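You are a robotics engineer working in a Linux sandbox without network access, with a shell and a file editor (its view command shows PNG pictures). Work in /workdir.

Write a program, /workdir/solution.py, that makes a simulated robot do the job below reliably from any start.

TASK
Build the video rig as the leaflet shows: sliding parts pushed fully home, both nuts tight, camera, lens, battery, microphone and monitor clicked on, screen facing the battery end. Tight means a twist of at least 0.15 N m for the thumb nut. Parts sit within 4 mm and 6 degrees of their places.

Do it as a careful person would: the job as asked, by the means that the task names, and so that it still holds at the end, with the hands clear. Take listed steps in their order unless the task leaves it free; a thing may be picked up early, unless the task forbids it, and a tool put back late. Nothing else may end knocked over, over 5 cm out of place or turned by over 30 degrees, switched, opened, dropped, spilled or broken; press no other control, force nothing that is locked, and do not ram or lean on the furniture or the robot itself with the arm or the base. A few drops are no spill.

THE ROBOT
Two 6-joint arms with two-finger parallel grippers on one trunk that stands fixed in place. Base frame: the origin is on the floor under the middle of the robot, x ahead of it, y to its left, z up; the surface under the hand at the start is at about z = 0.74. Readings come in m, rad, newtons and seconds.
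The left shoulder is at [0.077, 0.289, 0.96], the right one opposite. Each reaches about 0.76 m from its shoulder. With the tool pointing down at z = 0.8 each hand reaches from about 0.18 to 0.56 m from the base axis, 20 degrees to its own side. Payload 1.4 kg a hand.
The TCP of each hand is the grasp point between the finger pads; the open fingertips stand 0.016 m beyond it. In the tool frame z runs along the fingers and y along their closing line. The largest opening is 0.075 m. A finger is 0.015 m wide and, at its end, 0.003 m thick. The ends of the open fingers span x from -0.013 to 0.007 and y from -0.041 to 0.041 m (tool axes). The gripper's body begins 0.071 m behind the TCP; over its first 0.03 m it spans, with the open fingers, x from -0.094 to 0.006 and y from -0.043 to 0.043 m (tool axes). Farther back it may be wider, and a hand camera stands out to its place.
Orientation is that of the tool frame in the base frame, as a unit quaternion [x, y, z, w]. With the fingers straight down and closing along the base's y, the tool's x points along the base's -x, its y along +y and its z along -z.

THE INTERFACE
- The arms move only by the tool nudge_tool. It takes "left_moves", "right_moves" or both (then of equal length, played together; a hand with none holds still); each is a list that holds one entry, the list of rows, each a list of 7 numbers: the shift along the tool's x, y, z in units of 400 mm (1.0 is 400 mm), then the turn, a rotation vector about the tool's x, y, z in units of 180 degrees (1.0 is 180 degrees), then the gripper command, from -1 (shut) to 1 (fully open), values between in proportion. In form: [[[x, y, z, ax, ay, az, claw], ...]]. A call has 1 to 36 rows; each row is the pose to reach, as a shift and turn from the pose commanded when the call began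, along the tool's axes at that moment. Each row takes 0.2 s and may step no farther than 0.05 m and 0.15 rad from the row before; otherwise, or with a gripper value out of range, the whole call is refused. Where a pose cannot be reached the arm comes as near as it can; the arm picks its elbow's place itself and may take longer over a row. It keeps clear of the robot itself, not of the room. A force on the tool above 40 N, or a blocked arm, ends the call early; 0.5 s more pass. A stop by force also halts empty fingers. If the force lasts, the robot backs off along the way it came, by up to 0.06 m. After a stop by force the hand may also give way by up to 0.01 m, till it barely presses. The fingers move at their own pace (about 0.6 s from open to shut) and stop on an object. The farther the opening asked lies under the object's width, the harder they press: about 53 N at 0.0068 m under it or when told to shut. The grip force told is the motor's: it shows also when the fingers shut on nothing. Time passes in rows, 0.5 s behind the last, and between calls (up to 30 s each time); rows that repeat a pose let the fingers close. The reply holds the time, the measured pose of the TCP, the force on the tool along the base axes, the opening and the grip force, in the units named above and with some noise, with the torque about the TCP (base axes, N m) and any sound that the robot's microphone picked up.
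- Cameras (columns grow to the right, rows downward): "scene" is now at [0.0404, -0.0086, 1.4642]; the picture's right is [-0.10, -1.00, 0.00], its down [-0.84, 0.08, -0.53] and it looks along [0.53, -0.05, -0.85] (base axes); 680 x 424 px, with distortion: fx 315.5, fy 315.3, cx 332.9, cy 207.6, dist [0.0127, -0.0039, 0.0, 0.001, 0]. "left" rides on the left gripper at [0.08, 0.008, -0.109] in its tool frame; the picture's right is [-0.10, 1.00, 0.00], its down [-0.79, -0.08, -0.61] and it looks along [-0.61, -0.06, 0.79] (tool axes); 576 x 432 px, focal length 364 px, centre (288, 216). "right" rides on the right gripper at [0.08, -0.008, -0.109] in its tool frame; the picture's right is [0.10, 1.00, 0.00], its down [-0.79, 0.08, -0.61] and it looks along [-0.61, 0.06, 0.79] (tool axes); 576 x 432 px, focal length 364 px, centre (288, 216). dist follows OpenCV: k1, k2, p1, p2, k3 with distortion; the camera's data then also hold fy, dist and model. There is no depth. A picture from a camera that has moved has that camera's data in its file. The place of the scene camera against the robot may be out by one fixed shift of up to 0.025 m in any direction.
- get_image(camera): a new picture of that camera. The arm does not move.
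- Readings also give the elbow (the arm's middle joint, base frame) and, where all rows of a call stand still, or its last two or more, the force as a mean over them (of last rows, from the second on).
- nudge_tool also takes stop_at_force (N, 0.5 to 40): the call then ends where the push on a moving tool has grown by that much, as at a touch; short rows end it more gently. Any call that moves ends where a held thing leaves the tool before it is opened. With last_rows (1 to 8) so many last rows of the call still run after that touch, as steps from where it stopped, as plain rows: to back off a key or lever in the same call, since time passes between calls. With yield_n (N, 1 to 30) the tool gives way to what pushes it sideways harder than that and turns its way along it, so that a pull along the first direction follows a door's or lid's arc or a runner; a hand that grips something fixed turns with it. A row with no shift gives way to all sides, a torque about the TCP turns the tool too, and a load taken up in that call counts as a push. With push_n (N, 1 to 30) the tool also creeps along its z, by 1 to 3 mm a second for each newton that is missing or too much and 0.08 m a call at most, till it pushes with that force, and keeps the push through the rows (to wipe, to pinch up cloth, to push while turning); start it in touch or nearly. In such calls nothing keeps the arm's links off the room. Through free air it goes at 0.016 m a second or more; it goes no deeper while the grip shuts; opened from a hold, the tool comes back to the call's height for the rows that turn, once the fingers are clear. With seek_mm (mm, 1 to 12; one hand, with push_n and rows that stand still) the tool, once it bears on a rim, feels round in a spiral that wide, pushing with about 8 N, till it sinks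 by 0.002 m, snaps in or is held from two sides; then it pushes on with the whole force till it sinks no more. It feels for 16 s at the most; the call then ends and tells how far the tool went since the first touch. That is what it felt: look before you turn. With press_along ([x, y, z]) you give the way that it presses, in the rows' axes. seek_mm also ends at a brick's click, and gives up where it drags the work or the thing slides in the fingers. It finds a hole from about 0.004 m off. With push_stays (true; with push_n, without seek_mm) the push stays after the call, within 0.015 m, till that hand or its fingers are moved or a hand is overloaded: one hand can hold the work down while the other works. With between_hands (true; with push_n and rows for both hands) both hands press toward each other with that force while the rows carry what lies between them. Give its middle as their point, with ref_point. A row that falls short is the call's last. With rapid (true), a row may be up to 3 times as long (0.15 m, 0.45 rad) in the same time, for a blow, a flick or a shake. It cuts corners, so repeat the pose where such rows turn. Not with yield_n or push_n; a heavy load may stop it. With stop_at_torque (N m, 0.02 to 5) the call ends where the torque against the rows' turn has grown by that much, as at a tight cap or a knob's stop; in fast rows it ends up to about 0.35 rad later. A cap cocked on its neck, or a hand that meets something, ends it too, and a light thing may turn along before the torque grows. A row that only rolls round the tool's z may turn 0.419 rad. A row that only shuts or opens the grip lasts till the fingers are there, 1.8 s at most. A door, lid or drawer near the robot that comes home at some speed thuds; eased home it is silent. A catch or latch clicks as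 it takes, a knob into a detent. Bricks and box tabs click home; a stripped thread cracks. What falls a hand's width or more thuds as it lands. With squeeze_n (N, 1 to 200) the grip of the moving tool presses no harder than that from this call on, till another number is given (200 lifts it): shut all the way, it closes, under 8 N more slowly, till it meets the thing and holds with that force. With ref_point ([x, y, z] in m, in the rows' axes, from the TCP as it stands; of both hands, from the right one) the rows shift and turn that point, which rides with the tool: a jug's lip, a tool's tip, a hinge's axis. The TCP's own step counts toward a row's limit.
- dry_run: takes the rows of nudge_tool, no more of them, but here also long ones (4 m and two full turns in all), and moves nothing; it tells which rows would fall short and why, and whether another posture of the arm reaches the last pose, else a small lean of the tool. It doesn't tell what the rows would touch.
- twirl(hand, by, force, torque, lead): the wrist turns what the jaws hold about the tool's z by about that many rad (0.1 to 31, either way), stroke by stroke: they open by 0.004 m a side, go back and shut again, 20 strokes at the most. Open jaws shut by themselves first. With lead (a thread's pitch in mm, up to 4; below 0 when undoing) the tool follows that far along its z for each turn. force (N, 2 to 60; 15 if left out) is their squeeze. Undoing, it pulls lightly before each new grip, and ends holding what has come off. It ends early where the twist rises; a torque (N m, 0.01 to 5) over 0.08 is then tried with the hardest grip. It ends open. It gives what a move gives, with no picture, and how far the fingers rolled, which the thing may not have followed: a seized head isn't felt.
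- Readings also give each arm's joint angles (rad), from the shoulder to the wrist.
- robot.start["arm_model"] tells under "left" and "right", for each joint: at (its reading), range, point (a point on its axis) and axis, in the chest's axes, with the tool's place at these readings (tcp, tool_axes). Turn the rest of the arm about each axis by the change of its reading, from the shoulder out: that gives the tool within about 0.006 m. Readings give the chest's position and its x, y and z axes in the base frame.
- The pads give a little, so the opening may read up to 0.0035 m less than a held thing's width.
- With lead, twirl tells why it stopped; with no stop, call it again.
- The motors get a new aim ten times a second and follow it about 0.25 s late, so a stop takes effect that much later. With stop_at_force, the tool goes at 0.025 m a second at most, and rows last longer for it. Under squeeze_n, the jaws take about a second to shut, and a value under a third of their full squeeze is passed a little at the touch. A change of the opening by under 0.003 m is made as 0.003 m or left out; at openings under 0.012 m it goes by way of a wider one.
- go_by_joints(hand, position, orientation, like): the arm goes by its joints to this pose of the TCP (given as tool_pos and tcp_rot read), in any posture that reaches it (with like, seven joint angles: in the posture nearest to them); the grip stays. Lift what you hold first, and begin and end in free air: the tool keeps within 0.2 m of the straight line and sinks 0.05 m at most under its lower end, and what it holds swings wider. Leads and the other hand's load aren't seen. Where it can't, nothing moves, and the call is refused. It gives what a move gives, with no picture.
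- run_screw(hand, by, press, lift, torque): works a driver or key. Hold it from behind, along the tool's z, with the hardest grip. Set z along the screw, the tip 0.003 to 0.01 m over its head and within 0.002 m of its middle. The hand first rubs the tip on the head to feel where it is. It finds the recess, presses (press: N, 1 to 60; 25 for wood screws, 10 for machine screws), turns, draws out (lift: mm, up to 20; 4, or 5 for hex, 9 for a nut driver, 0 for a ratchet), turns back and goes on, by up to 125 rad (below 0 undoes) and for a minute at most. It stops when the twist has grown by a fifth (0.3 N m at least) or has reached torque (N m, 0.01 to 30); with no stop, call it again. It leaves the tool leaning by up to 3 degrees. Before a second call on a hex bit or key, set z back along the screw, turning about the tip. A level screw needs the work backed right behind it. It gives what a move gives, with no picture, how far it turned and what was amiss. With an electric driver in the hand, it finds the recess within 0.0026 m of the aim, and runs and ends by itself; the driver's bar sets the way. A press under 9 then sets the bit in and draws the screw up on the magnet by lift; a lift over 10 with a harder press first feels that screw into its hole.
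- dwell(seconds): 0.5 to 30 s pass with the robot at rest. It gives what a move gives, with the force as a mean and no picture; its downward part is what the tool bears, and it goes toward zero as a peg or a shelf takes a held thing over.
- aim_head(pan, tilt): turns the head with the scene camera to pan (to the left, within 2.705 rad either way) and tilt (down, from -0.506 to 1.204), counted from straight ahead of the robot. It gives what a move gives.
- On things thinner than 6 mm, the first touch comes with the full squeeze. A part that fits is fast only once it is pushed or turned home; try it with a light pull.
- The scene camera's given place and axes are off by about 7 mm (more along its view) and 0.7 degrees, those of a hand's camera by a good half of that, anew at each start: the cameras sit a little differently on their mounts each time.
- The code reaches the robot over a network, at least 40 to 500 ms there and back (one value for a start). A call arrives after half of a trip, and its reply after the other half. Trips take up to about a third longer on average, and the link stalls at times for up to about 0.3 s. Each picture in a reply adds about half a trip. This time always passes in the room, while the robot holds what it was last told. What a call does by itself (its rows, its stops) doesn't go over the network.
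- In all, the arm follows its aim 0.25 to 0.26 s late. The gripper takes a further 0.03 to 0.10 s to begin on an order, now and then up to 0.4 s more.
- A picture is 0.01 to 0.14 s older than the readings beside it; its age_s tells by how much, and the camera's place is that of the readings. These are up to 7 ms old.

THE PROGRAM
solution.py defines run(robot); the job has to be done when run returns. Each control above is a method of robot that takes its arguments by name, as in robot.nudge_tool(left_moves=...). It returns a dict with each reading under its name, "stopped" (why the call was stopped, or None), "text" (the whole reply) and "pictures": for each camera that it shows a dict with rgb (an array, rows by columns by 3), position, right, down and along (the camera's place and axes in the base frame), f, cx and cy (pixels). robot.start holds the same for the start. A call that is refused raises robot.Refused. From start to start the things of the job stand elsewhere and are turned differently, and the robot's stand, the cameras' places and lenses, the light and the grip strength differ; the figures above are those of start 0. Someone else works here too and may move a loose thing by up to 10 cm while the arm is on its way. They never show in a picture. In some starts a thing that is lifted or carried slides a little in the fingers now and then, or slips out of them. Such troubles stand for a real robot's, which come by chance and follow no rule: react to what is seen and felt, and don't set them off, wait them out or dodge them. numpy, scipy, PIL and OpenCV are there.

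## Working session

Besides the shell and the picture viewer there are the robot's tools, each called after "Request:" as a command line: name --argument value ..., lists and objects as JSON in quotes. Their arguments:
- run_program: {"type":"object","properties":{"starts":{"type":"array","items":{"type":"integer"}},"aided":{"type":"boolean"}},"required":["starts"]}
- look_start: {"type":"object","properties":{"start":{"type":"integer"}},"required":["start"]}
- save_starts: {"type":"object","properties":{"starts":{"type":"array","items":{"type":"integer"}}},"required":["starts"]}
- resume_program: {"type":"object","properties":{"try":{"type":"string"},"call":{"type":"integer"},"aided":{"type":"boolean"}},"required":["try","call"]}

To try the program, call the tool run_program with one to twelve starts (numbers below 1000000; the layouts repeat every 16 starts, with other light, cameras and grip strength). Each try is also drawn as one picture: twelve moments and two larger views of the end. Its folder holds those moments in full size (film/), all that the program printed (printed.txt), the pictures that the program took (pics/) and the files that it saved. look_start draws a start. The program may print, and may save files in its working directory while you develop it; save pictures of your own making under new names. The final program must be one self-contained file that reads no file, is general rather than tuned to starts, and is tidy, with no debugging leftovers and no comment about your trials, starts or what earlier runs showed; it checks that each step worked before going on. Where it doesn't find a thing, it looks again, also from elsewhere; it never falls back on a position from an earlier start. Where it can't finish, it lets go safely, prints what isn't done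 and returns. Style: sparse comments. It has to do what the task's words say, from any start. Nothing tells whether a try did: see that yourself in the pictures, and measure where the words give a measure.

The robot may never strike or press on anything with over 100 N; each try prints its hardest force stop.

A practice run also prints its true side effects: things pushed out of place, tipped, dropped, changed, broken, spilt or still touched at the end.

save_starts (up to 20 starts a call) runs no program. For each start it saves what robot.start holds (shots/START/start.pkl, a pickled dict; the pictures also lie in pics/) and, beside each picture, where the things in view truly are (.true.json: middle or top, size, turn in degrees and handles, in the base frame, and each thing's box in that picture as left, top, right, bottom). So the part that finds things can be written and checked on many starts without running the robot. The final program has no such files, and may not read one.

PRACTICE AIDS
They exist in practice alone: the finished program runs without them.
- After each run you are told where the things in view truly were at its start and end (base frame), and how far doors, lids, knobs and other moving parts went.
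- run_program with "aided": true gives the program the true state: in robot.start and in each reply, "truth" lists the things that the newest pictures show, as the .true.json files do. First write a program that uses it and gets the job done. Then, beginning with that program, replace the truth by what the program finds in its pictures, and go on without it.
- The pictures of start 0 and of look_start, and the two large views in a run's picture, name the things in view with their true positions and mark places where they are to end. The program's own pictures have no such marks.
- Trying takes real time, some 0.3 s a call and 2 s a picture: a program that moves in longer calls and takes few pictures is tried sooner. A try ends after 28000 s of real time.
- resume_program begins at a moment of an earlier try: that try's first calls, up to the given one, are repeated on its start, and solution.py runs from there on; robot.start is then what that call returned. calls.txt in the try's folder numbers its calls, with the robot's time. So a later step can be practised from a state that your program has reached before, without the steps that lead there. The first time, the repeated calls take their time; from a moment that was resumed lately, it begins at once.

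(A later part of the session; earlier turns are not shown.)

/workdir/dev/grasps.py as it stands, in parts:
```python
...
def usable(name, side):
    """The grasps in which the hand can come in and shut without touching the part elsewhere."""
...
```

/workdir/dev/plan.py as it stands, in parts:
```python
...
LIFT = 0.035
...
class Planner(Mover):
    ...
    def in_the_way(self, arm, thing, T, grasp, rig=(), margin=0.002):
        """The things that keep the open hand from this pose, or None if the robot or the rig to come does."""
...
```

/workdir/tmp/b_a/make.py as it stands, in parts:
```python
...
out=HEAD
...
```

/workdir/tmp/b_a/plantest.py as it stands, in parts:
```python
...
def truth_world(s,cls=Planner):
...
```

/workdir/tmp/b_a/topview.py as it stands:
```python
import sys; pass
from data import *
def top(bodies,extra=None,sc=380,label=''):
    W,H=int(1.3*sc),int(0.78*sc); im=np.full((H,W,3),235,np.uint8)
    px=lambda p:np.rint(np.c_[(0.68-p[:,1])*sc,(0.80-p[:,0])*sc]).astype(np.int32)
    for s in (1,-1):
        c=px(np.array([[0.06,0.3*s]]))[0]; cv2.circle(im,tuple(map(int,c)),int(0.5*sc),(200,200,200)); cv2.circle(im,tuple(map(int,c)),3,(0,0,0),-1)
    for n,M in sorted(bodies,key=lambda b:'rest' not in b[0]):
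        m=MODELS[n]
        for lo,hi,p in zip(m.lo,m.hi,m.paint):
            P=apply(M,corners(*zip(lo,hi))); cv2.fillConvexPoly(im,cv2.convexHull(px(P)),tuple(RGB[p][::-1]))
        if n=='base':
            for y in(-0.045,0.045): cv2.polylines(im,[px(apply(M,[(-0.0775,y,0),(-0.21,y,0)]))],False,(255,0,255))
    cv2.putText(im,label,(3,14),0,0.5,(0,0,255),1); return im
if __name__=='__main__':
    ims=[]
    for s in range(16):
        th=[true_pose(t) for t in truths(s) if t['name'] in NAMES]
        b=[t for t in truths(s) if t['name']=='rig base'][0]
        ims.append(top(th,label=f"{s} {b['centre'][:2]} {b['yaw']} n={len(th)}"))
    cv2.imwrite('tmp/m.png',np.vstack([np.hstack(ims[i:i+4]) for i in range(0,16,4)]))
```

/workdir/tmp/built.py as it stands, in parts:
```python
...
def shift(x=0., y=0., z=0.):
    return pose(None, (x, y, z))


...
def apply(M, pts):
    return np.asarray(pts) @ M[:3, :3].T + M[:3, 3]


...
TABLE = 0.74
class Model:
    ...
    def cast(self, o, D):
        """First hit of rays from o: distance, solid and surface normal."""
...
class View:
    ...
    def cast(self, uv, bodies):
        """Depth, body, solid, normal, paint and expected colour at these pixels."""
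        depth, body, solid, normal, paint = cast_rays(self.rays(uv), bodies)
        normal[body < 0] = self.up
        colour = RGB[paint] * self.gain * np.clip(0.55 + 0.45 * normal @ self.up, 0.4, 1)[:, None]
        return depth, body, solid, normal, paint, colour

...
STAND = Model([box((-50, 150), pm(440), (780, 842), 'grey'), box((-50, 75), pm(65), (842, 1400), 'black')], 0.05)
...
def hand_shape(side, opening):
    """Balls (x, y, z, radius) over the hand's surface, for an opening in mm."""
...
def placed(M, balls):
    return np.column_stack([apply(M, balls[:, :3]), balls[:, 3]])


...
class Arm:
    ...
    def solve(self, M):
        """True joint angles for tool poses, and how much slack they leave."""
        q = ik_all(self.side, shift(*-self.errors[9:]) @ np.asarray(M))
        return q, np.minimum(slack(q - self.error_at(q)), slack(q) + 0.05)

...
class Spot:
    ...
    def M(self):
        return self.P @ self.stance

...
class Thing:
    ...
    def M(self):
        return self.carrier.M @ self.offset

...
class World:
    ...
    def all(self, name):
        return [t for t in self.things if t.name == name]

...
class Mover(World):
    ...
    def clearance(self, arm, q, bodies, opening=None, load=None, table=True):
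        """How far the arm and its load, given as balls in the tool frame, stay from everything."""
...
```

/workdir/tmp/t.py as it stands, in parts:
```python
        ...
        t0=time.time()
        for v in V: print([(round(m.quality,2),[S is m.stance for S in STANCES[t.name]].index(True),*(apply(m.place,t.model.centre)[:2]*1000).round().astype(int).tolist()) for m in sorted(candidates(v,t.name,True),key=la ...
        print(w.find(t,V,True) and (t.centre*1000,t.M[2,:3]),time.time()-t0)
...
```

```bash
cd /workdir; ls runs | awk -F_start '{print $1, $2, $2%16}' | awk '$1>=40' | sort -k3,3n | awk '{a[$3]=a[$3]" "$1"_"$2} END{for(k in a) print k, a[k]}' | sort -n; grep -E "^[0-9]+ lens " runs/04*_start94/log.txt runs/04*_start78/log.txt;  grep -E "^[0-9]+ monitor " runs/04*_start100/log.txt runs/04*_start84/log.txt
cat > tmp/g1.py <<'E'
import sys; sys.path.insert(0,'/workdir/dev')
from why2 import *
for s in (14,1014,2014,3014,4014,5014,6014,7014):
    w=truth_world(s,T); t=w.all('lens')[0]; out=[]
    for arm in w.arms:
        for g in usable('lens',arm.side):
            T_=t.M@g.entry; b=placed(T_,hand_shape(arm.side,round(1000*g.opening)))
            if (b[:,2]-1.4*b[:,3]).min()<TABLE+.0012 or T_[2,2]>-0.2: continue
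            poses = np.array([T_, T_ @ shift(z=-0.02), T_ @ shift(z=-0.045), shift(z=LIFT) @ T_])
            qs,room=arm.solve(poses)
            if room.min()<0: continue
            c=min(w.clearance(arm, q, [], g.opening, table=False) for q in qs)
            eye=(poses[2] @ arm.mount)[:3, 3]
            hid=STAND.cast(eye, apply(T_, [(0, 0, 0.01)]) - 0.005 * X - eye)[0][0] < 1
            f=w.in_the_way(arm,t,T_,g,(),-1)
            if f==[]: out.append((round(c*1000,1),arm.side[0],round(g.width*1000),round(float(room.min()),2),g.cost))
    print(s,sorted(out)[::-1][:5])
E
cd dev; OMP_NUM_THREADS=1 python ../tmp/g1.py | sed 's/np.float64//g'
```

```text
0  040_64 043_80 045_96 046_96 047_80 047_96 048_80 048_96
1  043_81 045_97 046_97
2  043_82 045_98
3  040_67 043_83 045_99
4  040_68 043_84 045_100 047_100 048_100
5  040_69 042_69 043_85
6  040_70 043_86
7  040_71 041_71 043_87
8  040_72 042_72 043_88
9  040_73 043_89 045_105 046_105 048_105
10  043_90 045_106
11  040_75 043_91 045_107
12  040_76 045_92
13  040_77 042_77 045_93 046_93 047_93 048_93
14  040_78 042_78 045_94
15  045_95
runs/045_start94/log.txt:364 lens left 7.1 [457.1 475.9 764.2] 15
runs/045_start94/log.txt:372 lens left 7.2 [445.  536.6 764.2] 30
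runs/045_start94/log.txt:385 lens left 8.7 [445.  536.6 764.2] 30
runs/045_start94/log.txt:407 lens left 0.0 False 0
runs/040_start78/log.txt:426 lens left 7.1 [371.5 490.  764.2] 15
runs/040_start78/log.txt:434 lens left 7.2 [371.5 490.  764.2] 30
runs/040_start78/log.txt:453 lens left 0.0 False 0
runs/045_start100/log.txt:923 monitor right 5.0 [ 493.7 -260.   756.6] 37
runs/045_start100/log.txt:941 monitor right 3.4 [ 493.9 -320.   782. ] 45
runs/045_start100/log.txt:960 monitor right 1.6 [ 310. -320.  740.] 45
runs/045_start100/log.txt:978 monitor right 0.2 False 12
runs/043_start84/log.txt:905 monitor right 5.0 [ 493.7 -260.   756.6] 37
runs/043_start84/log.txt:925 monitor right 3.4 [ 493.9 -320.   782. ] 45
runs/043_start84/log.txt:945 monitor right 1.6 [ 310. -320.  740.] 45
runs/043_start84/log.txt:964 monitor right 0.2 False 12
14 [((8.7), 'l', 22, 0.04, 3), ((7.1), 'l', 22, 0.57, 3), ((7.1), 'l', 22, 0.34, 3), ((-3.4), 'r', 48, 0.34, 0.6), ((-3.6), 'l', 48, 0.54, 0.6)]
1014 [((6.3), 'l', 22, 0.27, 3), ((6.1), 'l', 22, 0.51, 3), ((-2.0), 'r', 48, 0.36, 0.6), ((-3.8), 'l', 48, 0.48, 0.6), ((-4.3), 'l', 48, 0.58, 0.6)]
2014 [((0.3), 'l', 22, 0.11, 3), ((-0.8), 'l', 22, 0.39, 3), ((-2.4), 'l', 22, 0.61, 3), ((-10.6), 'l', 48, 0.59, 0.6), ((-11.3), 'l', 48, 0.53, 0.6)]
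3014 [((7.1), 'l', 22, 0.28, 3), ((7.0), 'l', 22, 0.51, 3), ((-4.1), 'r', 48, 0.33, 0.6), ((-4.4), 'l', 48, 0.49, 0.6), ((-5.3), 'l', 48, 0.59, 0.6)]
4014 [((10.2), 'l', 22, 0.06, 3), ((9.5), 'l', 22, 0.36, 3), ((6.8), 'l', 22, 0.58, 3), ((-1.3), 'l', 48, 0.56, 0.6), ((-2.6), 'l', 48, 0.5, 0.6)]
5014 [((-1.8), 'l', 22, 0.13, 3), ((-3.4), 'l', 22, 0.41, 3), ((-4.8), 'r', 48, 0.36, 0.6), ((-6.0), 'l', 22, 0.63, 3), ((-10.2), 'r', 48, 0.47, 0.6)]
6014 [((10.5), 'l', 22, 0.29, 3), ((10.2), 'l', 22, 0.52, 3), ((-1.0), 'l', 48, 0.49, 0.6), ((-1.7), 'l', 48, 0.59, 0.6), ((-1.9), 'l', 48, 0.43, 0.6)]
7014 [((17.7), 'l', 22, 0.46, 3), ((17.4), 'l', 22, 0.21, 3), ((6.0), 'l', 48, 0.44, 0.6), ((5.1), 'l', 48, 0.54, 0.6), ((4.9), 'l', 48, 0.37, 0.6)]
```

```bash
cd /workdir/dev; cat space.py motion.py
```

```text
import functools
from hand import *

# Sections of a finger in mm: z, back edge, front edge, thickness.
FINGER = np.array([(16, -3, 0, 3), (8, -10.5, 7.7, 3.3), (0, -18, 7.7, 4), (-15, -31, 7.7, 6.5), (-34, -50, 8, 14),
                   (-48, -94, 8, 20), (-66, -94, 8.5, 24)])
STAND = Model([box((-50, 150), pm(440), (780, 842), 'grey'), box((-50, 75), pm(65), (842, 1400), 'black')], 0.05)


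@functools.cache
def hand_shape(side, opening):
    """Balls (x, y, z, radius) over the hand's surface, for an opening in mm."""
    balls = []
    for z in (16, 12, 8, 3, -3, -9, -15, -24, -34, -41, -48, -57, -66):
        back, front, thick = (np.interp(-z, -FINGER[:, 0], FINGER[:, k]) for k in (1, 2, 3))
        for x in np.linspace(back, front, int((front - back) / (5 if z > -20 else 14)) + 2):
            balls += [(x, s * (opening / 2 + t), z, 0) for s in (1, -1) for t in (0, thick)]
    balls += [(x, y, -80, 13) for x in np.linspace(-81, -5, 5) for y in np.linspace(-32, 32, 5)]
    balls += [(-44, 0, z, 33) for z in (-110, -135, -160, -185)] + [(x, 0, -122, 14) for x in (0, 20, 40, 60)]
    balls += [(x, 6 * SIDE[side] + y, z, 14) for x, z in ((78, -131), (96, -115), (92, -135), (82, -114))
              for y in (-12, 12)]
    return np.array(balls) / 1000


def link_balls(side, q):
    """Balls over the forearm, the wrist and the motor that stands out from it."""
    _, p, axes = chain(side, q)
    t = np.linspace(0, 1, 7)[:, None]
    centres = [p[2] + t * (p[3] - p[2]), p[3] + t[3::3] * (p[4] - p[3]), p[4] + t[3:] * 0.085 * SIDE[side] * axes[4]]
    return np.column_stack([np.vstack(centres), [0.042] * 9 + [0.035] * 4])


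def placed(M, balls):
    return np.column_stack([apply(M, balls[:, :3]), balls[:, 3]])


def skin_balls(model, M):
    return np.column_stack([apply(M, model.skin), np.zeros(len(model.skin))])


def stand_distance(balls):
    """To the robot's own slab, shoulders and pole, with the margin that it keeps from them."""
    x, y, z, r = balls.T
    slab = np.array([x - 0.165, np.abs(y) - 0.46, z - 0.857])
    slab = np.linalg.norm(np.maximum(slab, 0), axis=0) + np.minimum(slab.max(0), 0)
    shoulders = np.maximum(np.hypot(x - 0.06, np.abs(y) - 0.3) - np.where(z > 0.92, 0.057, 0.037), z - 1.01)
    return (np.minimum(np.minimum(slab, shoulders), np.maximum(x - 0.09, np.abs(y) - 0.08)) - r).min()


def leaflet_distance(balls, foot):
    x, y, z = ((balls[:, :3] - foot[:3, 3]) @ foot[:3, :3]).T
    return (np.maximum(np.maximum(0.4 * z - 0.92 * x, np.abs(y) - 0.23), z - 0.3) - balls[:, 3]).min()


def arm_distance(balls, others):
    others = others[others[:, 3] > 0]
    return (np.linalg.norm(balls[:, None, :3] - others[:, :3], axis=2) - balls[:, 3:] - others[:, 3]).min() - 0.015


def table_distance(balls):
    return (balls[:, 2] - balls[:, 3]).min() - TABLE


def body_distance(balls, bodies, enough=0.03):
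    for model, M in bodies:
        p = (balls[:, :3] - M[:3, 3]) @ M[:3, :3]
        near = (np.abs(p - model.centre) - model.size / 2).max(1) - balls[:, 3] < enough
        if near.any():
            enough = min(enough, (model.distance(p[near]) - balls[near, 3]).min())
    return enough
import itertools
from world import *

SURVEY = np.array([(0.35, -0.14, 2.03, 1.3, 1.21, 0.48), (0.72, 0.67, 0.83, 1.43, 1.98, -1.57),
                   (0.12, -0.06, 1.78, 1.27, 2.0, -1.41), (0.1, 0.58, 0.89, 1.38, 1.6, -1.7),
                   (-0.64, 0.37, 1.39, 1.28, 1.58, -1.69), (-0.89, 0.37, 1.39, 1.28, 1.58, -1.69),
                   (-0.35, 0.58, 0.89, 1.38, 1.54, 1.7), (-0.11, 0.37, 1.39, 1.28, 1.56, 1.69)])
PARK = np.array([-0.9, -0.1, 1.7, 1.4, PI / 2, 0])
RAISE = np.array([0, -1, 0.2, 0.3, 0, 0])


def bezier(points, t):
    points = np.repeat(np.array(points)[:, None], len(t), 1)
    while len(points) > 1:
        points = points[:-1] + t[:, None] * np.diff(points, axis=0)
    return points[0]


def paced(arm, points):
    """Joint angles along a curve, a row apart, easing in and out."""
    qs = bezier(points, np.linspace(0, 1, 25))
    tips = np.array([arm.at(q)[:3, 3] for q in qs])
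    rows = np.maximum(np.linalg.norm(np.diff(tips, axis=0), axis=1) / 0.03, np.abs(np.diff(qs, axis=0)).max(1) / 0.1)
    rows = np.r_[0, np.cumsum(rows + 1e-9)]
    t = np.linspace(0, 1, int(rows[-1]) + 3)[1:]
    t -= 0.6 * np.sin(2 * PI * t) / (2 * PI)
    return bezier(points, np.interp(t * rows[-1], rows, np.linspace(0, 1, 25)))


class Mover(World):
    """Moves the arms through free air, and looks around."""

    def other(self, arm):
        return self.arms[1 - self.arms.index(arm)]

    def clearance(self, arm, q, bodies, opening=None, load=None, table=True):
        """How far the arm and its load, given as balls in the tool frame, stay from everything."""
        M, balls, other = arm.at(q), arm.balls(q, opening), self.other(arm)
        rooms = [stand_distance(placed(fk(arm.side, q - arm.error_at(q)) @ inv(M), balls))]
        if load is not None:
            balls = np.vstack([balls, placed(M, load)])
            rooms.append(stand_distance(balls) + 0.012)
        if other.busy:
            rooms.append(arm_distance(balls, other.balls(other.q)))
        return min(*rooms, table_distance(balls) if table else 1, leaflet_distance(balls, self.leaflet),
                   body_distance(balls, bodies))

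    def route(self, arm, start, end):
        bodies = self.bodies(arm.held)
        load = skin_balls(arm.held.model, arm.held.offset)[::2] if arm.held else None
        ends = [(arm.at(q)[:3, 3], self.clearance(arm, q, bodies, load=load)) for q in (start, end)]
        lifts = sorted(itertools.product((0, 0.12, 0.25, 0.45, 0.7), repeat=2), key=lambda h: sum(h) + max(h))
        best, most = None, -0.012
        for k in range(150):
            vias = np.array([start, end]) + np.outer(lifts[k % 25], RAISE)
            vias += RNG.normal(size=(2, 6)) * 0.06 * (k // 25)
            vias = np.clip(vias, Q_MIN + 0.1, np.maximum(Q_MAX - 0.1, [start, end]))
            qs, worst = paced(arm, [start, vias[0], vias[0], vias[1], vias[1], end]), 0
            for q in RNG.permutation(qs):
                tip = arm.at(q)[:3, 3]
                wanted = min(0.025, *(room - 0.003 + 0.15 * np.linalg.norm(tip - p) for p, room in ends))
                worst = min(worst, self.clearance(arm, q, bodies, load=load) - wanted)
                if worst <= most:
                    break
            if worst == 0:
                return qs
            if worst > most:
                best, most = qs, worst
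        if best is None:
            raise Trouble(f'no free way for the {arm.side} arm')
        return best

    def move(self, arm, q, shake=False):
        arm.get_in_step()
        arm.bias = np.zeros(6)
        arm.play([*self.route(arm, arm.q, q), *(arm.shaken(q) if shake else [])])
        arm.goal, arm.parked = arm.at(q), False

    def park(self, arm):
        if not arm.parked and not arm.busy:
            self.move(arm, PARK + arm.error_at(PARK))
            arm.parked = True

    def travel(self, arm, M, shake=False):
        q, room = arm.solve(M)
        if room < -0.02:
            raise Trouble(f'the {arm.side} arm cannot reach')
        self.park(self.other(arm))
        self.move(arm, q, shake)

    def sweep(self, arm, poses):
        """Pictures from high above the table, with the readings that belong to them."""
        self.park(self.other(arm))
        shots = []
        for q in poses:
            self.move(arm, q + arm.error_at(q))
            shots.append((arm.picture(), arm.read, arm.width))
            arm.opening = 0
        return shots

    def look_from(self, arm, poses):
        arm.opening = 0
        return [HandView(arm, *shot) for shot in self.sweep(arm, poses)]

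    def look_everywhere(self):
        poses = SURVEY + RNG.uniform(-1, 1, SURVEY.shape) * [0.2, 0.05, 0.05, 0.1, 0.2, 0.25]
        return [view for arm in self.arms for view in self.look_from(arm, poses)]

    def look_around(self, centre, count=3):
        """Views that between them show the table around a point more than once."""
        points = np.r_[centre[:2], TABLE + 0.02] + RNG.normal(size=(150, 3)) * [0.08, 0.08, 0]
        options, seen, chosen = [], np.zeros(len(points)), []
        for arm in self.arms:
            for q in RNG.uniform((-1, -0.3, 0.8, 1.1, 1.2, -1.8), (1.1, 0.8, 2.2, 1.43, 1.95, 1.8), (500, 6)):
                T = arm.at(q + arm.error_at(q))
                P = apply(inv(T @ arm.mount), points)
                if T[2, 3] > TABLE + 0.15 and P[:, 2].min() > 0.05:
                    uv = arm.bare.project(P)
                    shown = arm.bare.inside(uv, 25) & (arm.bare.block_depth(uv) > 1)
                    options.append((arm, q, shown / np.maximum(np.linalg.norm(P, axis=1), 0.33)))
        while options and len(chosen) < count:
            arm, q, shown = options.pop(np.argmax([o[2] @ 0.7 ** seen - 40 * sum(
                np.abs(o[1] - q).max() < 0.6 or o[0] is not arm for arm, q in chosen) for o in options]))
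            if self.clearance(arm, q + arm.error_at(q), self.bodies()) > 0.028:
                chosen.append((arm, q))
                seen += shown
        return [view for arm, q in chosen for view in self.look_from(arm, [q])]

    def search(self, thing):
        """Finds a thing that has left its place, and whatever else has moved around there."""
        views, centre, thing.astray = [], thing.centre, False
        for attempt in range(4):
            views += self.look_everywhere() if attempt % 2 else self.look_around(centre)
            lost = {t: t.carrier for t in self.things if t.loose and t is not thing and self.gone(t, views)}
            lost[thing] = thing.carrier
            for t in lost:
                t.carrier = None
            for t, spot in lost.items():
                found = self.find(t, views, spot)
                t.carrier = t.carrier or spot
                t.trusted = gap(t.M, spot.M)[0] < 0.008
                dbg('  found' if found else '  not found', t.name, t.centre * 1000, 'was', apply(spot.M, t.model.centre) * 1000, t.M[2, :3])
            if found:
                break
        candidates.cache_clear()
        if thing.elusive and not found:
            raise Hopeless(f'the {thing.name} is nowhere to be seen')
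        thing.elusive = not found

    def survey(self):
        views = []
        for arm in self.arms:
            shots = self.sweep(arm, SURVEY)
            first = [(self.robot.start['pictures'][arm.side], None, self.robot.start[arm.side + '_gripper_width'])]
            arm.mount = find_mount(arm.side, [(View(p), width) for p, _, width in first + shots[:2]], arm.mount)
            views += [HandView(arm, *shot) for shot in shots]
            arm.bare = views[-1]
        rough = self.calibrate(views)
        self.things = [Thing(name) for name in KINDS]
        found = self.take_stock(views)
        self.spots = [spot for spot in self.spots if spot not in rough]
        adjust(self.arms, self.spots)
        for _ in range(2):
            if not found:
                views += self.look_everywhere()
                found = self.take_stock(views)
        self.map_table(views)
        candidates.cache_clear()
        if not found:
            raise Trouble('not found: ' + ', '.join(t.name for t in self.things if not t.carrier))
```

```bash
cd /workdir; awk '$1>=362 && $1<=408' runs/045_start94/log.txt | cut -c1-220; awk '$1>=424 && $1<=454' runs/040_start78/log.txt | cut -c1-220; cat dev/arm.py
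```

```text
364   found lens [195.4  40.2 770. ] was [189.9  44.8 770. ] [0. 0. 1.]
364 lens left 7.1 [457.1 475.9 764.2] 15
369   see lens 0.41 0.60 [ -1.9  -5.1   2.2  -5.9  20.5 -34.7] [-0.001]
369     [ov24]
371 TEXT  row 3 (row 3: the arm would meet the robot's body; short by 0.013 m and 0.0 rad) 14
371 TROUBLE the left arm would meet the robot's body
372 lens left 7.2 [445.  536.6 764.2] 30
375   see lens 0.25 0.57 [ -4.2  -3.5   4.7 -10.   20.3 -70.2] [-0.005]
375     [ov25]
377   see lens 0.22 0.58 [ -5.9  -1.4   6.3 -10.3  -4.4 -30.6] [0.003]
377     [ov26]
377 TROUBLE the lens is not where it was
385   found lens [194.2  40.7 770. ] was [194.7  40.3 770. ] [0. 0. 1.]
385 lens left 8.7 [445.  536.6 764.2] 30
390   see lens 0.30 0.55 [ -3.7  -3.3   3.7  -9.1  20.7 -75.5] [-0.0]
390     [ov27]
392   see lens 0.25 0.61 [ -3.6  -3.6   3.4  -8.4  18.6 -64.8] [-0.002]
392     [ov28]
395   grip lens 20.8 21.5 [-0.4 -0.6 -0.9]
396   weight 4.0
397   hold lens 0.31/0.99 0.34/0.97 0.33/0.97 107 [-0.7  0.7 -0.3 -1.  -8.3  9. ]
397     [ov29]
400   hold lens 0.45/0.98 0.43/0.98 0.43/0.99 100 [-0.1  0.6 -1.  -0.9  0.8  5.3]
400     [ov30]
403   down [-0.4  2.  -1.7 15.7 -4.6  5.9]
407   see lens 0.50 0.64 [ 2.2 -0.7 -0.9 -0.6 17.  -0.7] [-0.003]
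407     [ov31]
407 lens left 0.0 False 0
426   found lens [194.9  47.2 770. ] was [190.1  46.  770. ] [0. 0. 1.]
426 lens left 7.1 [371.5 490.  764.2] 15
429   see lens 0.49 0.79 [  4.7  -4.6   2.9  -6.6  16.2 -15.5] [-0.002]
429     [ov31]
431   see lens 0.52 0.73 [  2.8  -3.1   2.9  -6.   23.  -10.1] [0.001]
433 TEXT  row 3 (row 3: the arm would meet the robot's body; short by 0.01 m and 0.0 rad) 12
433 TROUBLE the left arm would meet the robot's body
434 lens left 7.2 [371.5 490.  764.2] 30
437   see lens 0.30 0.72 [  0.9  -3.    4.4  -9.4  14.6 -60.9] [-0.003]
437     [ov32]
439   see lens 0.28 0.73 [  0.5  -3.2   4.8 -10.7  18.7 -57.1] [-0.001]
439     [ov33]
442   grip lens 20.8 21.5 [ 0.7 -0.2 -0.1]
443   weight 3.9
444   hold lens 0.46/0.99 0.43/0.98 0.39/0.99 104 [-0.6  0.3 -0.7 -0.4 -0.4  5.7]
444     [ov34]
446   hold lens 0.55/0.96 0.55/0.95 0.55/0.96 104 [-0.3  0.2 -1.1 -0.2 -4.   6.8]
449   down [ 0.7  1.3  2.8  6.3 -3.8 -1.4]
453   see lens 0.44 0.72 [ 0.6  0.   0.4 -5.7 37.2  6.4] [-0.004]
453     [ov35]
453 lens left 0.0 False 0
import contextlib
import re
from space import *

STIFFNESS = np.array([80., 80, 80, 12, 10, 10])
FRICTION = np.array([4, 12, 8, 8, 7, 7]) / 1000
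SHAKE = np.array([12, 22, -20, 20, 18, 18]) / 1000
FULL, FLEX = 0.075, 0.0003
Q_LOW = np.maximum(Q_MIN, [-9, -9, FORE_BEND + 0.08, -9, -9, -9])
# An arm differs from its readings by six joint offsets, three shares of the droop and a shift as a whole.
USUAL_ERRORS = np.array([0, -8, 0, 0, 0, 0, 1, 0, 0, 0, 0, 0]) / 1000
ERROR_SPREAD = np.array([6, 9, 7, 50, 35, 40, 0.6, 0.8, 1, 15, 10, 8]) / 1000


class Trouble(Exception):
    pass


class Hopeless(Trouble):
    """A trouble that another try would not mend."""


class Missing(Trouble):
    """A thing is not where it was thought to be, and has to be looked for."""

    def __init__(self, thing):
        super().__init__(f'the {thing.name} is not where it was')
        thing.astray = True


def picture_pose(picture):
    axes = np.array([picture[k] for k in ('right', 'down', 'along')]).T
    return pose(Rot.from_matrix(axes).as_matrix(), picture['position'])


def droop(q):
    """Rough gravity moments at the shoulder, elbow and wrist."""
    wrist = 1.6 * np.sin(q[..., 1] + q[..., 2] + q[..., 3])
    elbow = wrist + 4.8 * np.sin(q[..., 1] + q[..., 2] - FORE_BEND)
    return np.stack([elbow + 7.6 * np.sin(q[..., 1]), elbow, wrist], -1)


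class Arm:
    """One arm. Poses and joint angles are the true ones, as far as the calibration knows them."""

    def __init__(self, robot, side):
        self.robot, self.side = robot, side
        self.errors = USUAL_ERRORS
        self.bias, self.opening, self.load, self.held, self.blocks = np.zeros(6), FULL, None, None, {}
        self.parked, self.busy, self.popped, self.sound = False, False, False, None
        self.note(robot.start)
        self.lose_step()
        picture = robot.start['pictures'][side]
        self.mount = inv(self.aim) @ picture_pose(picture)
        J = self.sensitivity(self.read, self.aim[:3, 3])[:3] / [[0.002], [0.005], [0.002]]
        # Whatever the joints' errors, the fingertips read within some millimetres of their true place.
        self.tip_firmness = J.T @ J

    def note(self, reply):
        s, self.reply = self.side, reply
        q = np.delete(reply[s + '_joint angles'], 2)
        J = jacobian(s, q)[:3]
        self.read = q + J.T @ np.linalg.solve(J @ J.T + 0.02 * np.eye(3), reply[s + '_tool_pos'] - fk(s, q)[:3, 3])
        self.width, self.force = reply[s + '_gripper_width'], np.array(reply[s + '_wrist_force'])
        for sound in re.findall('snap|pop', ' '.join(re.findall('heard.*', reply['text']))):
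            self.popped |= sound == 'pop' and not self.clicked
            self.sound = sound

    @property
    def clicked(self):
        return self.sound == 'snap'

    def error_at(self, q):
        e = np.broadcast_to(self.errors[:6], q.shape).copy()
        e[..., 1:4] += self.errors[6:9] * droop(q)
        return e

    def sensitivity(self, read, point):
        """How a point of the tool shifts and turns with the errors."""
        J = jacobian(self.side, read + self.error_at(read), point - self.errors[9:])
        return np.hstack([J, J[:, 1:4] * droop(read), np.eye(6)[:, :3]])

    def at(self, q):
        return shift(*self.errors[9:]) @ fk(self.side, q)

    @property
    def q(self):
        return self.read + self.error_at(self.read)

    @property
    def tool(self):
        return self.at(self.q)

    M = tool

    @property
    def twist(self):
        """The torque about the tool's z, by how far the last joint lags."""
        return -SIDE[self.side] * STIFFNESS[5] * (ik_all(self.side, self.aim) - self.read)[5]

    def balls(self, q, opening=None):
        opening = opening or (self.width if self.held else max(self.width, self.opening))
        return np.vstack([placed(self.at(q), hand_shape(self.side, round(1000 * opening))),
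                          placed(shift(*self.errors[9:]), link_balls(self.side, q))])

    def solve(self, M):
        """True joint angles for tool poses, and how much slack they leave."""
        q = ik_all(self.side, shift(*-self.errors[9:]) @ np.asarray(M))
        return q, np.minimum(slack(q - self.error_at(q)), slack(q) + 0.05)

    def eased(self, M):
        """The tool pose, tilted outward as far as it takes to reach it."""
        across = unit(np.cross(M[:3, 3] - root(self.side), Z))
        poses = [pose(rexp(across * tilt) @ M[:3, :3], M[:3, 3]) for tilt in np.arange(0, 0.45, 0.04)]
        return poses[np.argmax(np.minimum(self.solve(poses)[1], 0.02))]

    def send(self, poses, **options):
        rows = []
        for M in poses:
            twist = twist_between(self.aim, M)
            rows.append([*(twist[:3] / 0.4).tolist(), *(twist[3:] / PI).tolist(), float(2 * self.opening / FULL - 1)])
        self.note(self.robot.nudge_tool(**{self.side + '_moves': [rows]}, **options))
        start, self.aim, text = self.aim, poses[-1], self.reply['text']
        [dbg('TEXT', l.split('arm can:')[-1].replace('(1 is at the shoulder)', '')[:110], len(rows)) for l in self.reply['text'].split('\n') if l and not l.startswith(('left_', 'right_', 'chest', 'head', 'clock', 'stop', 'hardest')) and 'joints allow' not in l]
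        if self.reply['stopped']:
            self.lose_step()
            raise Trouble(f'the {self.side} arm {self.reply["stopped"]}')
        met = re.search(r'row (\d+): the arm would meet ([^;]*); short by ([\d.]+) m', text)
        short = re.search(r'as far as the arm can:([^(]*)', text)
        if met:
            # The call has ended within that row.
            before, M = [start, *poses][int(met[1]) - 1:][:2]
            self.aim = between(M, before, min(float(met[3]) / (gap(before, M)[0] + 1e-9), 1))
            self.last = ik_all(self.side, self.aim)
            self.last, self.in_step = self.last + self.error_at(self.last) - self.bias, False
            if gap(self.aim, poses[-1])[0] > 0.015:
                raise Trouble(f'the {self.side} arm would meet {met[2]}')
        elif short and str(len(rows)) in re.findall(r'\d+', short[1]):
            self.lose_step()
            if gap(self.aim, poses[-1])[0] > 0.015:
                raise Trouble(f'the {self.side} arm fell short')
        elif short:
            self.in_step = False

    def lose_step(self):
        self.aim, self.goal, self.last, self.in_step = fk(self.side, self.read), self.tool, self.q, False

    def get_in_step(self):
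        """Makes the robot's commanded pose known again. Needs free air."""
        if not self.in_step:
            aim = self.command(self.q)
            with contextlib.suppress(self.robot.Refused):
                self.note(self.robot.go_by_joints(hand=self.side, position=aim[:3, 3].tolist(),
                                                  orientation=Rot.from_matrix(aim[:3, :3]).as_quat().tolist()))
                self.aim, self.in_step = aim, True
                if self.reply['stopped']:
                    self.lose_step()

    def yield_to(self, q, force, point):
        """Joint offsets with which the soft arm exerts this force, and maybe torque, at this point of the tool."""
        return jacobian(self.side, q, apply(fk(self.side, q), point))[:len(force)].T @ force / STIFFNESS

    def command(self, q):
        """The pose to ask of the robot for these joint angles, with the load's weight made up for."""
        aim = q - self.error_at(q) + self.bias
        if self.load:
            weight, centre = self.load
            aim = aim + self.yield_to(q, weight * Z, centre)
        return fk(self.side, np.clip(aim, Q_LOW + 0.004, Q_MAX - 0.004))

    def play(self, qs, **options):
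        """Commands these joint angles, a row each."""
        poses, self.last = [self.aim], qs[-1]
        for q in qs:
            poses += line(poses[-1], self.command(q), 0.048, 0.145)
        poses = poses[1:]
        while poses:
            n = next((i for i, M in enumerate(poses) if i == 36 or gap(self.aim, M)[1] > 2.7), len(poses))
            self.send(poses[:n], **options)
            poses = poses[n:] and line(self.aim, poses[n], 0.049, 0.148) + poses[n + 1:]

    def shaken(self, q):
        """Rows that shake the joints' friction out around q."""
        return [q + SHAKE * (-0.72) ** i for i in range(7)] + [q]

    def follow(self, poses, shake=False, **options):
        q, room = self.solve([self.goal, *poses])
        if room[1:].min() < -0.02:
            raise Trouble(f'the {self.side} arm cannot reach')
        q[0] = np.where(np.isnan(q[0]), q[1], q[0])
        self.goal = poses[-1]
        ahead = q[1:] + FRICTION * np.tanh(np.diff(q, axis=0) / 0.002)
        self.play([*ahead, *(self.shaken(q[-1]) if shake else [])], **options)

    def slide(self, M, step=0.015, shake=False):
        self.follow(line(self.goal, M, step, 4 * step + 0.02), shake)

    def correct(self, within, point=np.zeros(3), tries=3):
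        """Corrects the aim until the point of the tool reads within so much of its goal."""
        q = self.solve(self.goal)[0]
        for _ in range(tries):
            if np.linalg.norm(apply(self.tool, point) - apply(self.goal, point)) < within:
                break
            self.bias = np.clip(self.bias + 0.6 * (q - self.q), -0.04, 0.04)
            self.play(self.shaken(q))

    def settle(self, M, within=0.0015, point=np.zeros(3)):
        poses = [self.goal, *line(self.goal, M, 0.015, 0.08)]
        self.follow(poses[1:-1] + line(poses[-2], M, 0.005), True)
        self.correct(within, point)

    def lean(self, M, force, point, rows=4, wiggle=0.0, stir=()):
        """Aims at M and adds a force at a point of the tool. It may shake the joints, and stir through other poses."""
        q, room = self.solve(M)
        if room < -0.05:
            raise Trouble(f'the {self.side} arm cannot reach')
        end = q + self.yield_to(q, force, point)
        qs = [*np.linspace(self.last, end, rows + 1)[1:], *(end + np.nan_to_num(self.solve(S)[0] - q) for S in stir)]
        self.goal = M
        self.play([p + wiggle * SHAKE * (-1) ** i for i, p in enumerate(qs + [end])] + [end] if wiggle else qs)

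    def grip(self, opening, **options):
        self.opening = float(np.clip(opening, 0, FULL))
        self.send([self.aim], **options)

    def picture(self):
        return self.robot.get_image(camera=self.side)['pictures'][self.side]

    def view(self):
        return HandView(self, self.picture(), self.read, self.width)


class HandView(View):
    """A view whose pose follows the arm's calibration."""

    def __init__(self, arm, picture, read, width):
        key = round(width / 0.002)
        if key not in arm.blocks:
            arm.blocks[key] = hand_depth(picture, arm.side, key * 0.002, arm.mount)
        super().__init__(picture, arm.blocks[key])
        self.arm, self.read, self.errors = arm, read, None
        self.up = self.pose[2, :3]

    @property
    def pose(self):
        if self.errors is not self.arm.errors:
            self.errors = self.arm.errors
            self.known = self.arm.at(self.read + self.arm.error_at(self.read)) @ self.arm.mount
            self.up = self.known[2, :3]
        return self.known
```

```bash
cd /workdir; awk '$1>=622 && $1<=735' runs/045_start98/log.txt | cut -c1-170; grep -c "not where" runs/045_start*/log.txt | tr '\n' ' '
```

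```text
623   rig 0.60 0.92 442 [-0.9  2.8  0.6  3.8 -0.2  2.1] 1
623   fitted rod 0.67 0.83 0.27 depth 65.1 of 65.0 [ 0.1 -0.1 -0.  -0.  -0.2  0.9]
623     [ov50]
623   overlook left 0.6 27
626   rig 0.50 0.91 380 [  1.7   0.4   1.9  -0.2 -12.3   0.3] 1
626   fitted rod 0.77 0.68 0.24 depth 64.6 of 65.0 [-0.4 -0.   0.   0.  -0.7  1.6]
626     [ov51]
626   overlook left 0.26 34
628   rig 0.58 0.89 660 [  1.8   0.2  -0.7   4.4 -10.   -8.2] 1
628   fitted matte 0.66 0.87 0.92 depth 60.1 of 60.2 [-0.3 -0.9  1.1 -2.   9.1  4.3]
628     [ov52]
628 monitor right 6.9 [ 445. -305.  740.] 45
632   see monitor 0.62 1.00 [ -1.3  -0.3  -3.   -5.3 -23.2   0.7] []
632 TROUBLE the plate is not where it was
639   found plate [ 676.1 -384.3  748.8] was [ 675.4 -385.3  748.8] [0. 0. 1.]
639 monitor right 6.9 [ 323.  -261.4  782. ] 15
642   see monitor 0.76 1.00 [-1.6  2.2  0.3  5.9  1.5  5.8] []
648   grip monitor 15.4 16.0 [2.3 0.6 1.6]
649   weight 0.9
650   hold monitor 0.69/0.94 0.74/0.94 0.80/0.91 144 [ 0.1 -0.2  0.2 -0.6  6.   0.1]
650   SLIP [-1.4  0.4  2.9  6.  28.6 -7.6]
650     [ov53]
652   hold monitor 0.75/0.99 0.76/0.99 0.76/0.99 128 [ 0.6 -0.3 -2.1 -2.2 -2.3  0. ]
655   down [ 0.3 -1.8  0.3 -1.6  2.2 -4.3]
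659   see monitor 0.75 1.00 [ 0.3 -2.   0.5 -2.6 -8.6  4.9] []
659 plate right 2.9 [ 505. -380.  740.] 30
662   see plate 0.28 0.89 [-2.4 -0.1 -2.  -4.1  1.  -4.7] []
662     [ov54]
662 TROUBLE the plate is not where it was
669   found plate [ 676.8 -384.7  748.8] was [ 676.1 -384.3  748.8] [0. 0. 1.]
669 plate right 3.0 [ 505. -380.  740.] 38
672   see plate 0.21 0.91 [-1.1 -0.2 -1.8 -4.7 -0.9  2.7] []
672     [ov55]
672 TROUBLE the plate is not where it was
679   found plate [ 676.6 -388.4  748.8] was [ 676.7 -384.6  748.8] [0. 0. 1.]
679 plate right 3.1 [ 505. -440.  740.] 45
682   see plate 0.15 0.91 [ 2.  -2.2 -1.6 -5.  -0.1  0.9] []
682     [ov56]
682 TROUBLE the plate is not where it was
689   found plate [ 676.  -385.2  748.8] was [ 676.6 -388.3  748.8] [0. 0. 1.]
689 plate right 4.4 [ 505. -380.  740.] 30
692   see plate 0.27 0.89 [-0.7 -1.3 -2.1 -3.8  1.3  0.6] []
692     [ov57]
692 TROUBLE the plate is not where it was
699   found plate [ 676.1 -385.4  748.8] was [ 676.  -385.1  748.8] [0. 0. 1.]
699 plate right 4.5 [ 505. -380.  740.] 38
702   see plate 0.18 0.90 [-0.9 -1.1 -1.7 -3.6 -0.4  7. ] []
702     [ov58]
702 TROUBLE the plate is not where it was
709   found plate [ 676.7 -387.   748.8] was [ 676.  -385.4  748.8] [0. 0. 1.]
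709 plate right 4.6 [ 505. -440.  740.] 45
712   see plate 0.29 0.89 [ 0.8 -1.4 -1.7 -4.8 -1.6  9.1] []
712     [ov59]
712 TROUBLE the plate is not where it was
719   found plate [ 675.9 -384.6  748.8] was [ 676.7 -386.9  748.8] [0. 0. 1.]
719 plate right 2.2 [ 505. -440.  740.] 30
722   see plate 0.85 0.80 [-1.4  0.3 -2.   1.9 12.5 -1.1] []
727   grip plate 43.7 44.0 [ 0.2 -0.7 -0.4]
728   weight 2.8
729   hold plate 0.78/0.81 0.79/0.81 0.78/0.81 213 [ 0.5 -0.1  1.4 -4.6  9.8 14.3]
731   hold plate 0.78/0.78 0.79/0.78 0.78/0.78 213 [ 0.5 -0.1  1.4 -5.2  9.  14.4]
734   down [ 1.9  0.4  0.4  2.8 -5.9  1.6]
runs/045_start100/log.txt:1 runs/045_start105/log.txt:0 runs/045_start106/log.txt:2 runs/045_start107/log.txt:2 runs/045_start92/log.txt:0 runs/045_start93/log.txt:0 runs/045_start94/log.txt:2 runs/045_start95/log.txt:0 runs/045_start96/log.txt:0 runs/045_start97/log.txt:0 runs/045_start98/log.txt:7 runs/045_start99/log.txt:1 
```

```bash
cd /workdir/runs/045_start98; ls ov5[4-9]*; python ../../dev/mont.py /workdir/tmp/m.png 3 1 1 ov54.jpg ov55.jpg ov56.jpg; cat /workdir/dev/mont.py; ls pics | sed -n 150,175p | tr '\n' ' '
```

```text
import sys,cv2,numpy as np
# usage: mont.py out cols scale rot files...
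out,cols,sc,rot=sys.argv[1],int(sys.argv[2]),float(sys.argv[3]),int(sys.argv[4])
ims=[]
for f in sys.argv[5:]:
    im=cv2.imread(f)
    if rot&1: im=im[::-1,::-1]
    if rot&2: im=(255*(im/255.)**0.55).astype(np.uint8)
    im=cv2.resize(im,None,fx=sc,fy=sc,interpolation=cv2.INTER_CUBIC if sc>1 else cv2.INTER_AREA)
    cv2.putText(im,f.split('/')[-1][:-4],(4,14),0,0.45,(0,255,255),1)
    ims.append(im)
h=max(i.shape[0] for i in ims);w=max(i.shape[1] for i in ims)
rows=(len(ims)+cols-1)//cols
M=np.zeros((rows*h,cols*w,3),np.uint8)
for k,i in enumerate(ims): M[k//cols*h:k//cols*h+i.shape[0],k%cols*w:k%cols*w+i.shape[1]]=i
cv2.imwrite(out,M)
203_right.png 221_right.json 221_right.png 226_left.json 226_left.png 232_left.json 232_left.png 235_left.json 235_left.png 242_left.json 242_left.png 260_left.json 260_left.png 273_left.json 273_left.png 277_left.json 277_left.png 284_left.json 284_left.png 287_left.json 287_left.png 293_left.json 293_left.png 312_left.json 312_left.png 324_left.json ls: cannot access 'ov5[4-9]*': No such file or directory
[ WARN:0@0.013] global loadsave.cpp:275 findDecoder imread_('ov54.jpg'): can't open/read file: check file path/integrity
Traceback (most recent call last):
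  File "/workdir/runs/045_start98/../../dev/mont.py", line 7, in <module>
    if rot&1: im=im[::-1,::-1]
                 ~~^^^^^^^^^^^
TypeError: 'NoneType' object is not subscriptable
```

View /workdir/tmp/m.png

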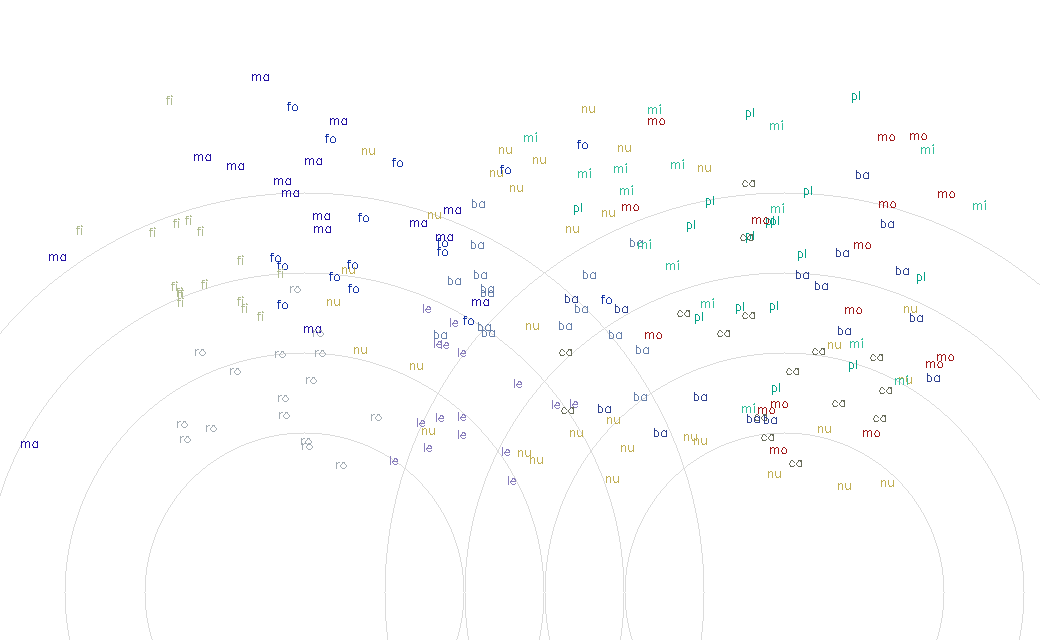

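```bash
cd /workdir/runs/045_start98; ls | head -20 | tr '\n' ' '; ls pics | grep png | sort -n | tail -8 | tr '\n' ' '; ls pics | grep -E "^(63[1-3]|66[1-3]|67[1-3]|68[1-3]|72[1-3])"
```

```text
calls.txt film film.png log.txt ov000.jpg ov001.jpg ov002.jpg ov003.jpg ov004.jpg ov005.jpg ov006.jpg ov007.jpg ov008.jpg ov009.jpg ov010.jpg ov011.jpg ov012.jpg ov013.jpg ov014.jpg ov015.jpg 1244_right.png 1247_left.png 1262_left.png 1264_left.png 1279_left.png 1282_left.png 1285_left.png 1300_left.png 721_right.json
721_right.png
```

```bash
cd /workdir/runs/045_start98; ls pics | grep -E "^(6[2-9].|7[01].)_.*png" | tr '\n' ' '; python ../../dev/mont.py /workdir/tmp/m.png 3 0.9 1 ov054.jpg ov056.jpg pics/721_right.png; grep -n "def agreement" -A32 /workdir/dev/vision.py; grep -n "CLASSES" /workdir/dev/vision.py /workdir/dev/shapes.py /workdir/dev/models.py | head
```

```text
641_right.png 645_left.png 647_left.png 652_left.png 655_left.png 658_left.png 678_left.png 680_left.png 684_left.png 686_left.png 690_right.png 693_right.png 695_right.png 697_right.png 700_right.png 708_right.png 710_right.png 718_right.png /workdir/dev/vision.py:194:        classes = np.select(list(rules.values()), [CLASSES.index(k) for k in rules], CLASSES.index('other'))
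/workdir/dev/vision.py:200:        return np.where(self.inside(uv, -0.5), self.classes[ij[..., 1], ij[..., 0]], len(CLASSES) - 1)
/workdir/dev/shapes.py:4:CLASSES = ('table', 'dark', 'light', 'red', 'orange', 'yellow', 'wood', 'blue', 'screen', 'other', 'unseen')
/workdir/dev/shapes.py:14:    'silver': ((235, 240, 236), 'light dark'), 'open': ((200, 240, 200), ' '.join(CLASSES))}
/workdir/dev/shapes.py:17:AGREES = np.array([[k in COLOURS[c][1].split() for k in CLASSES] for c in PAINT], np.float32)
```

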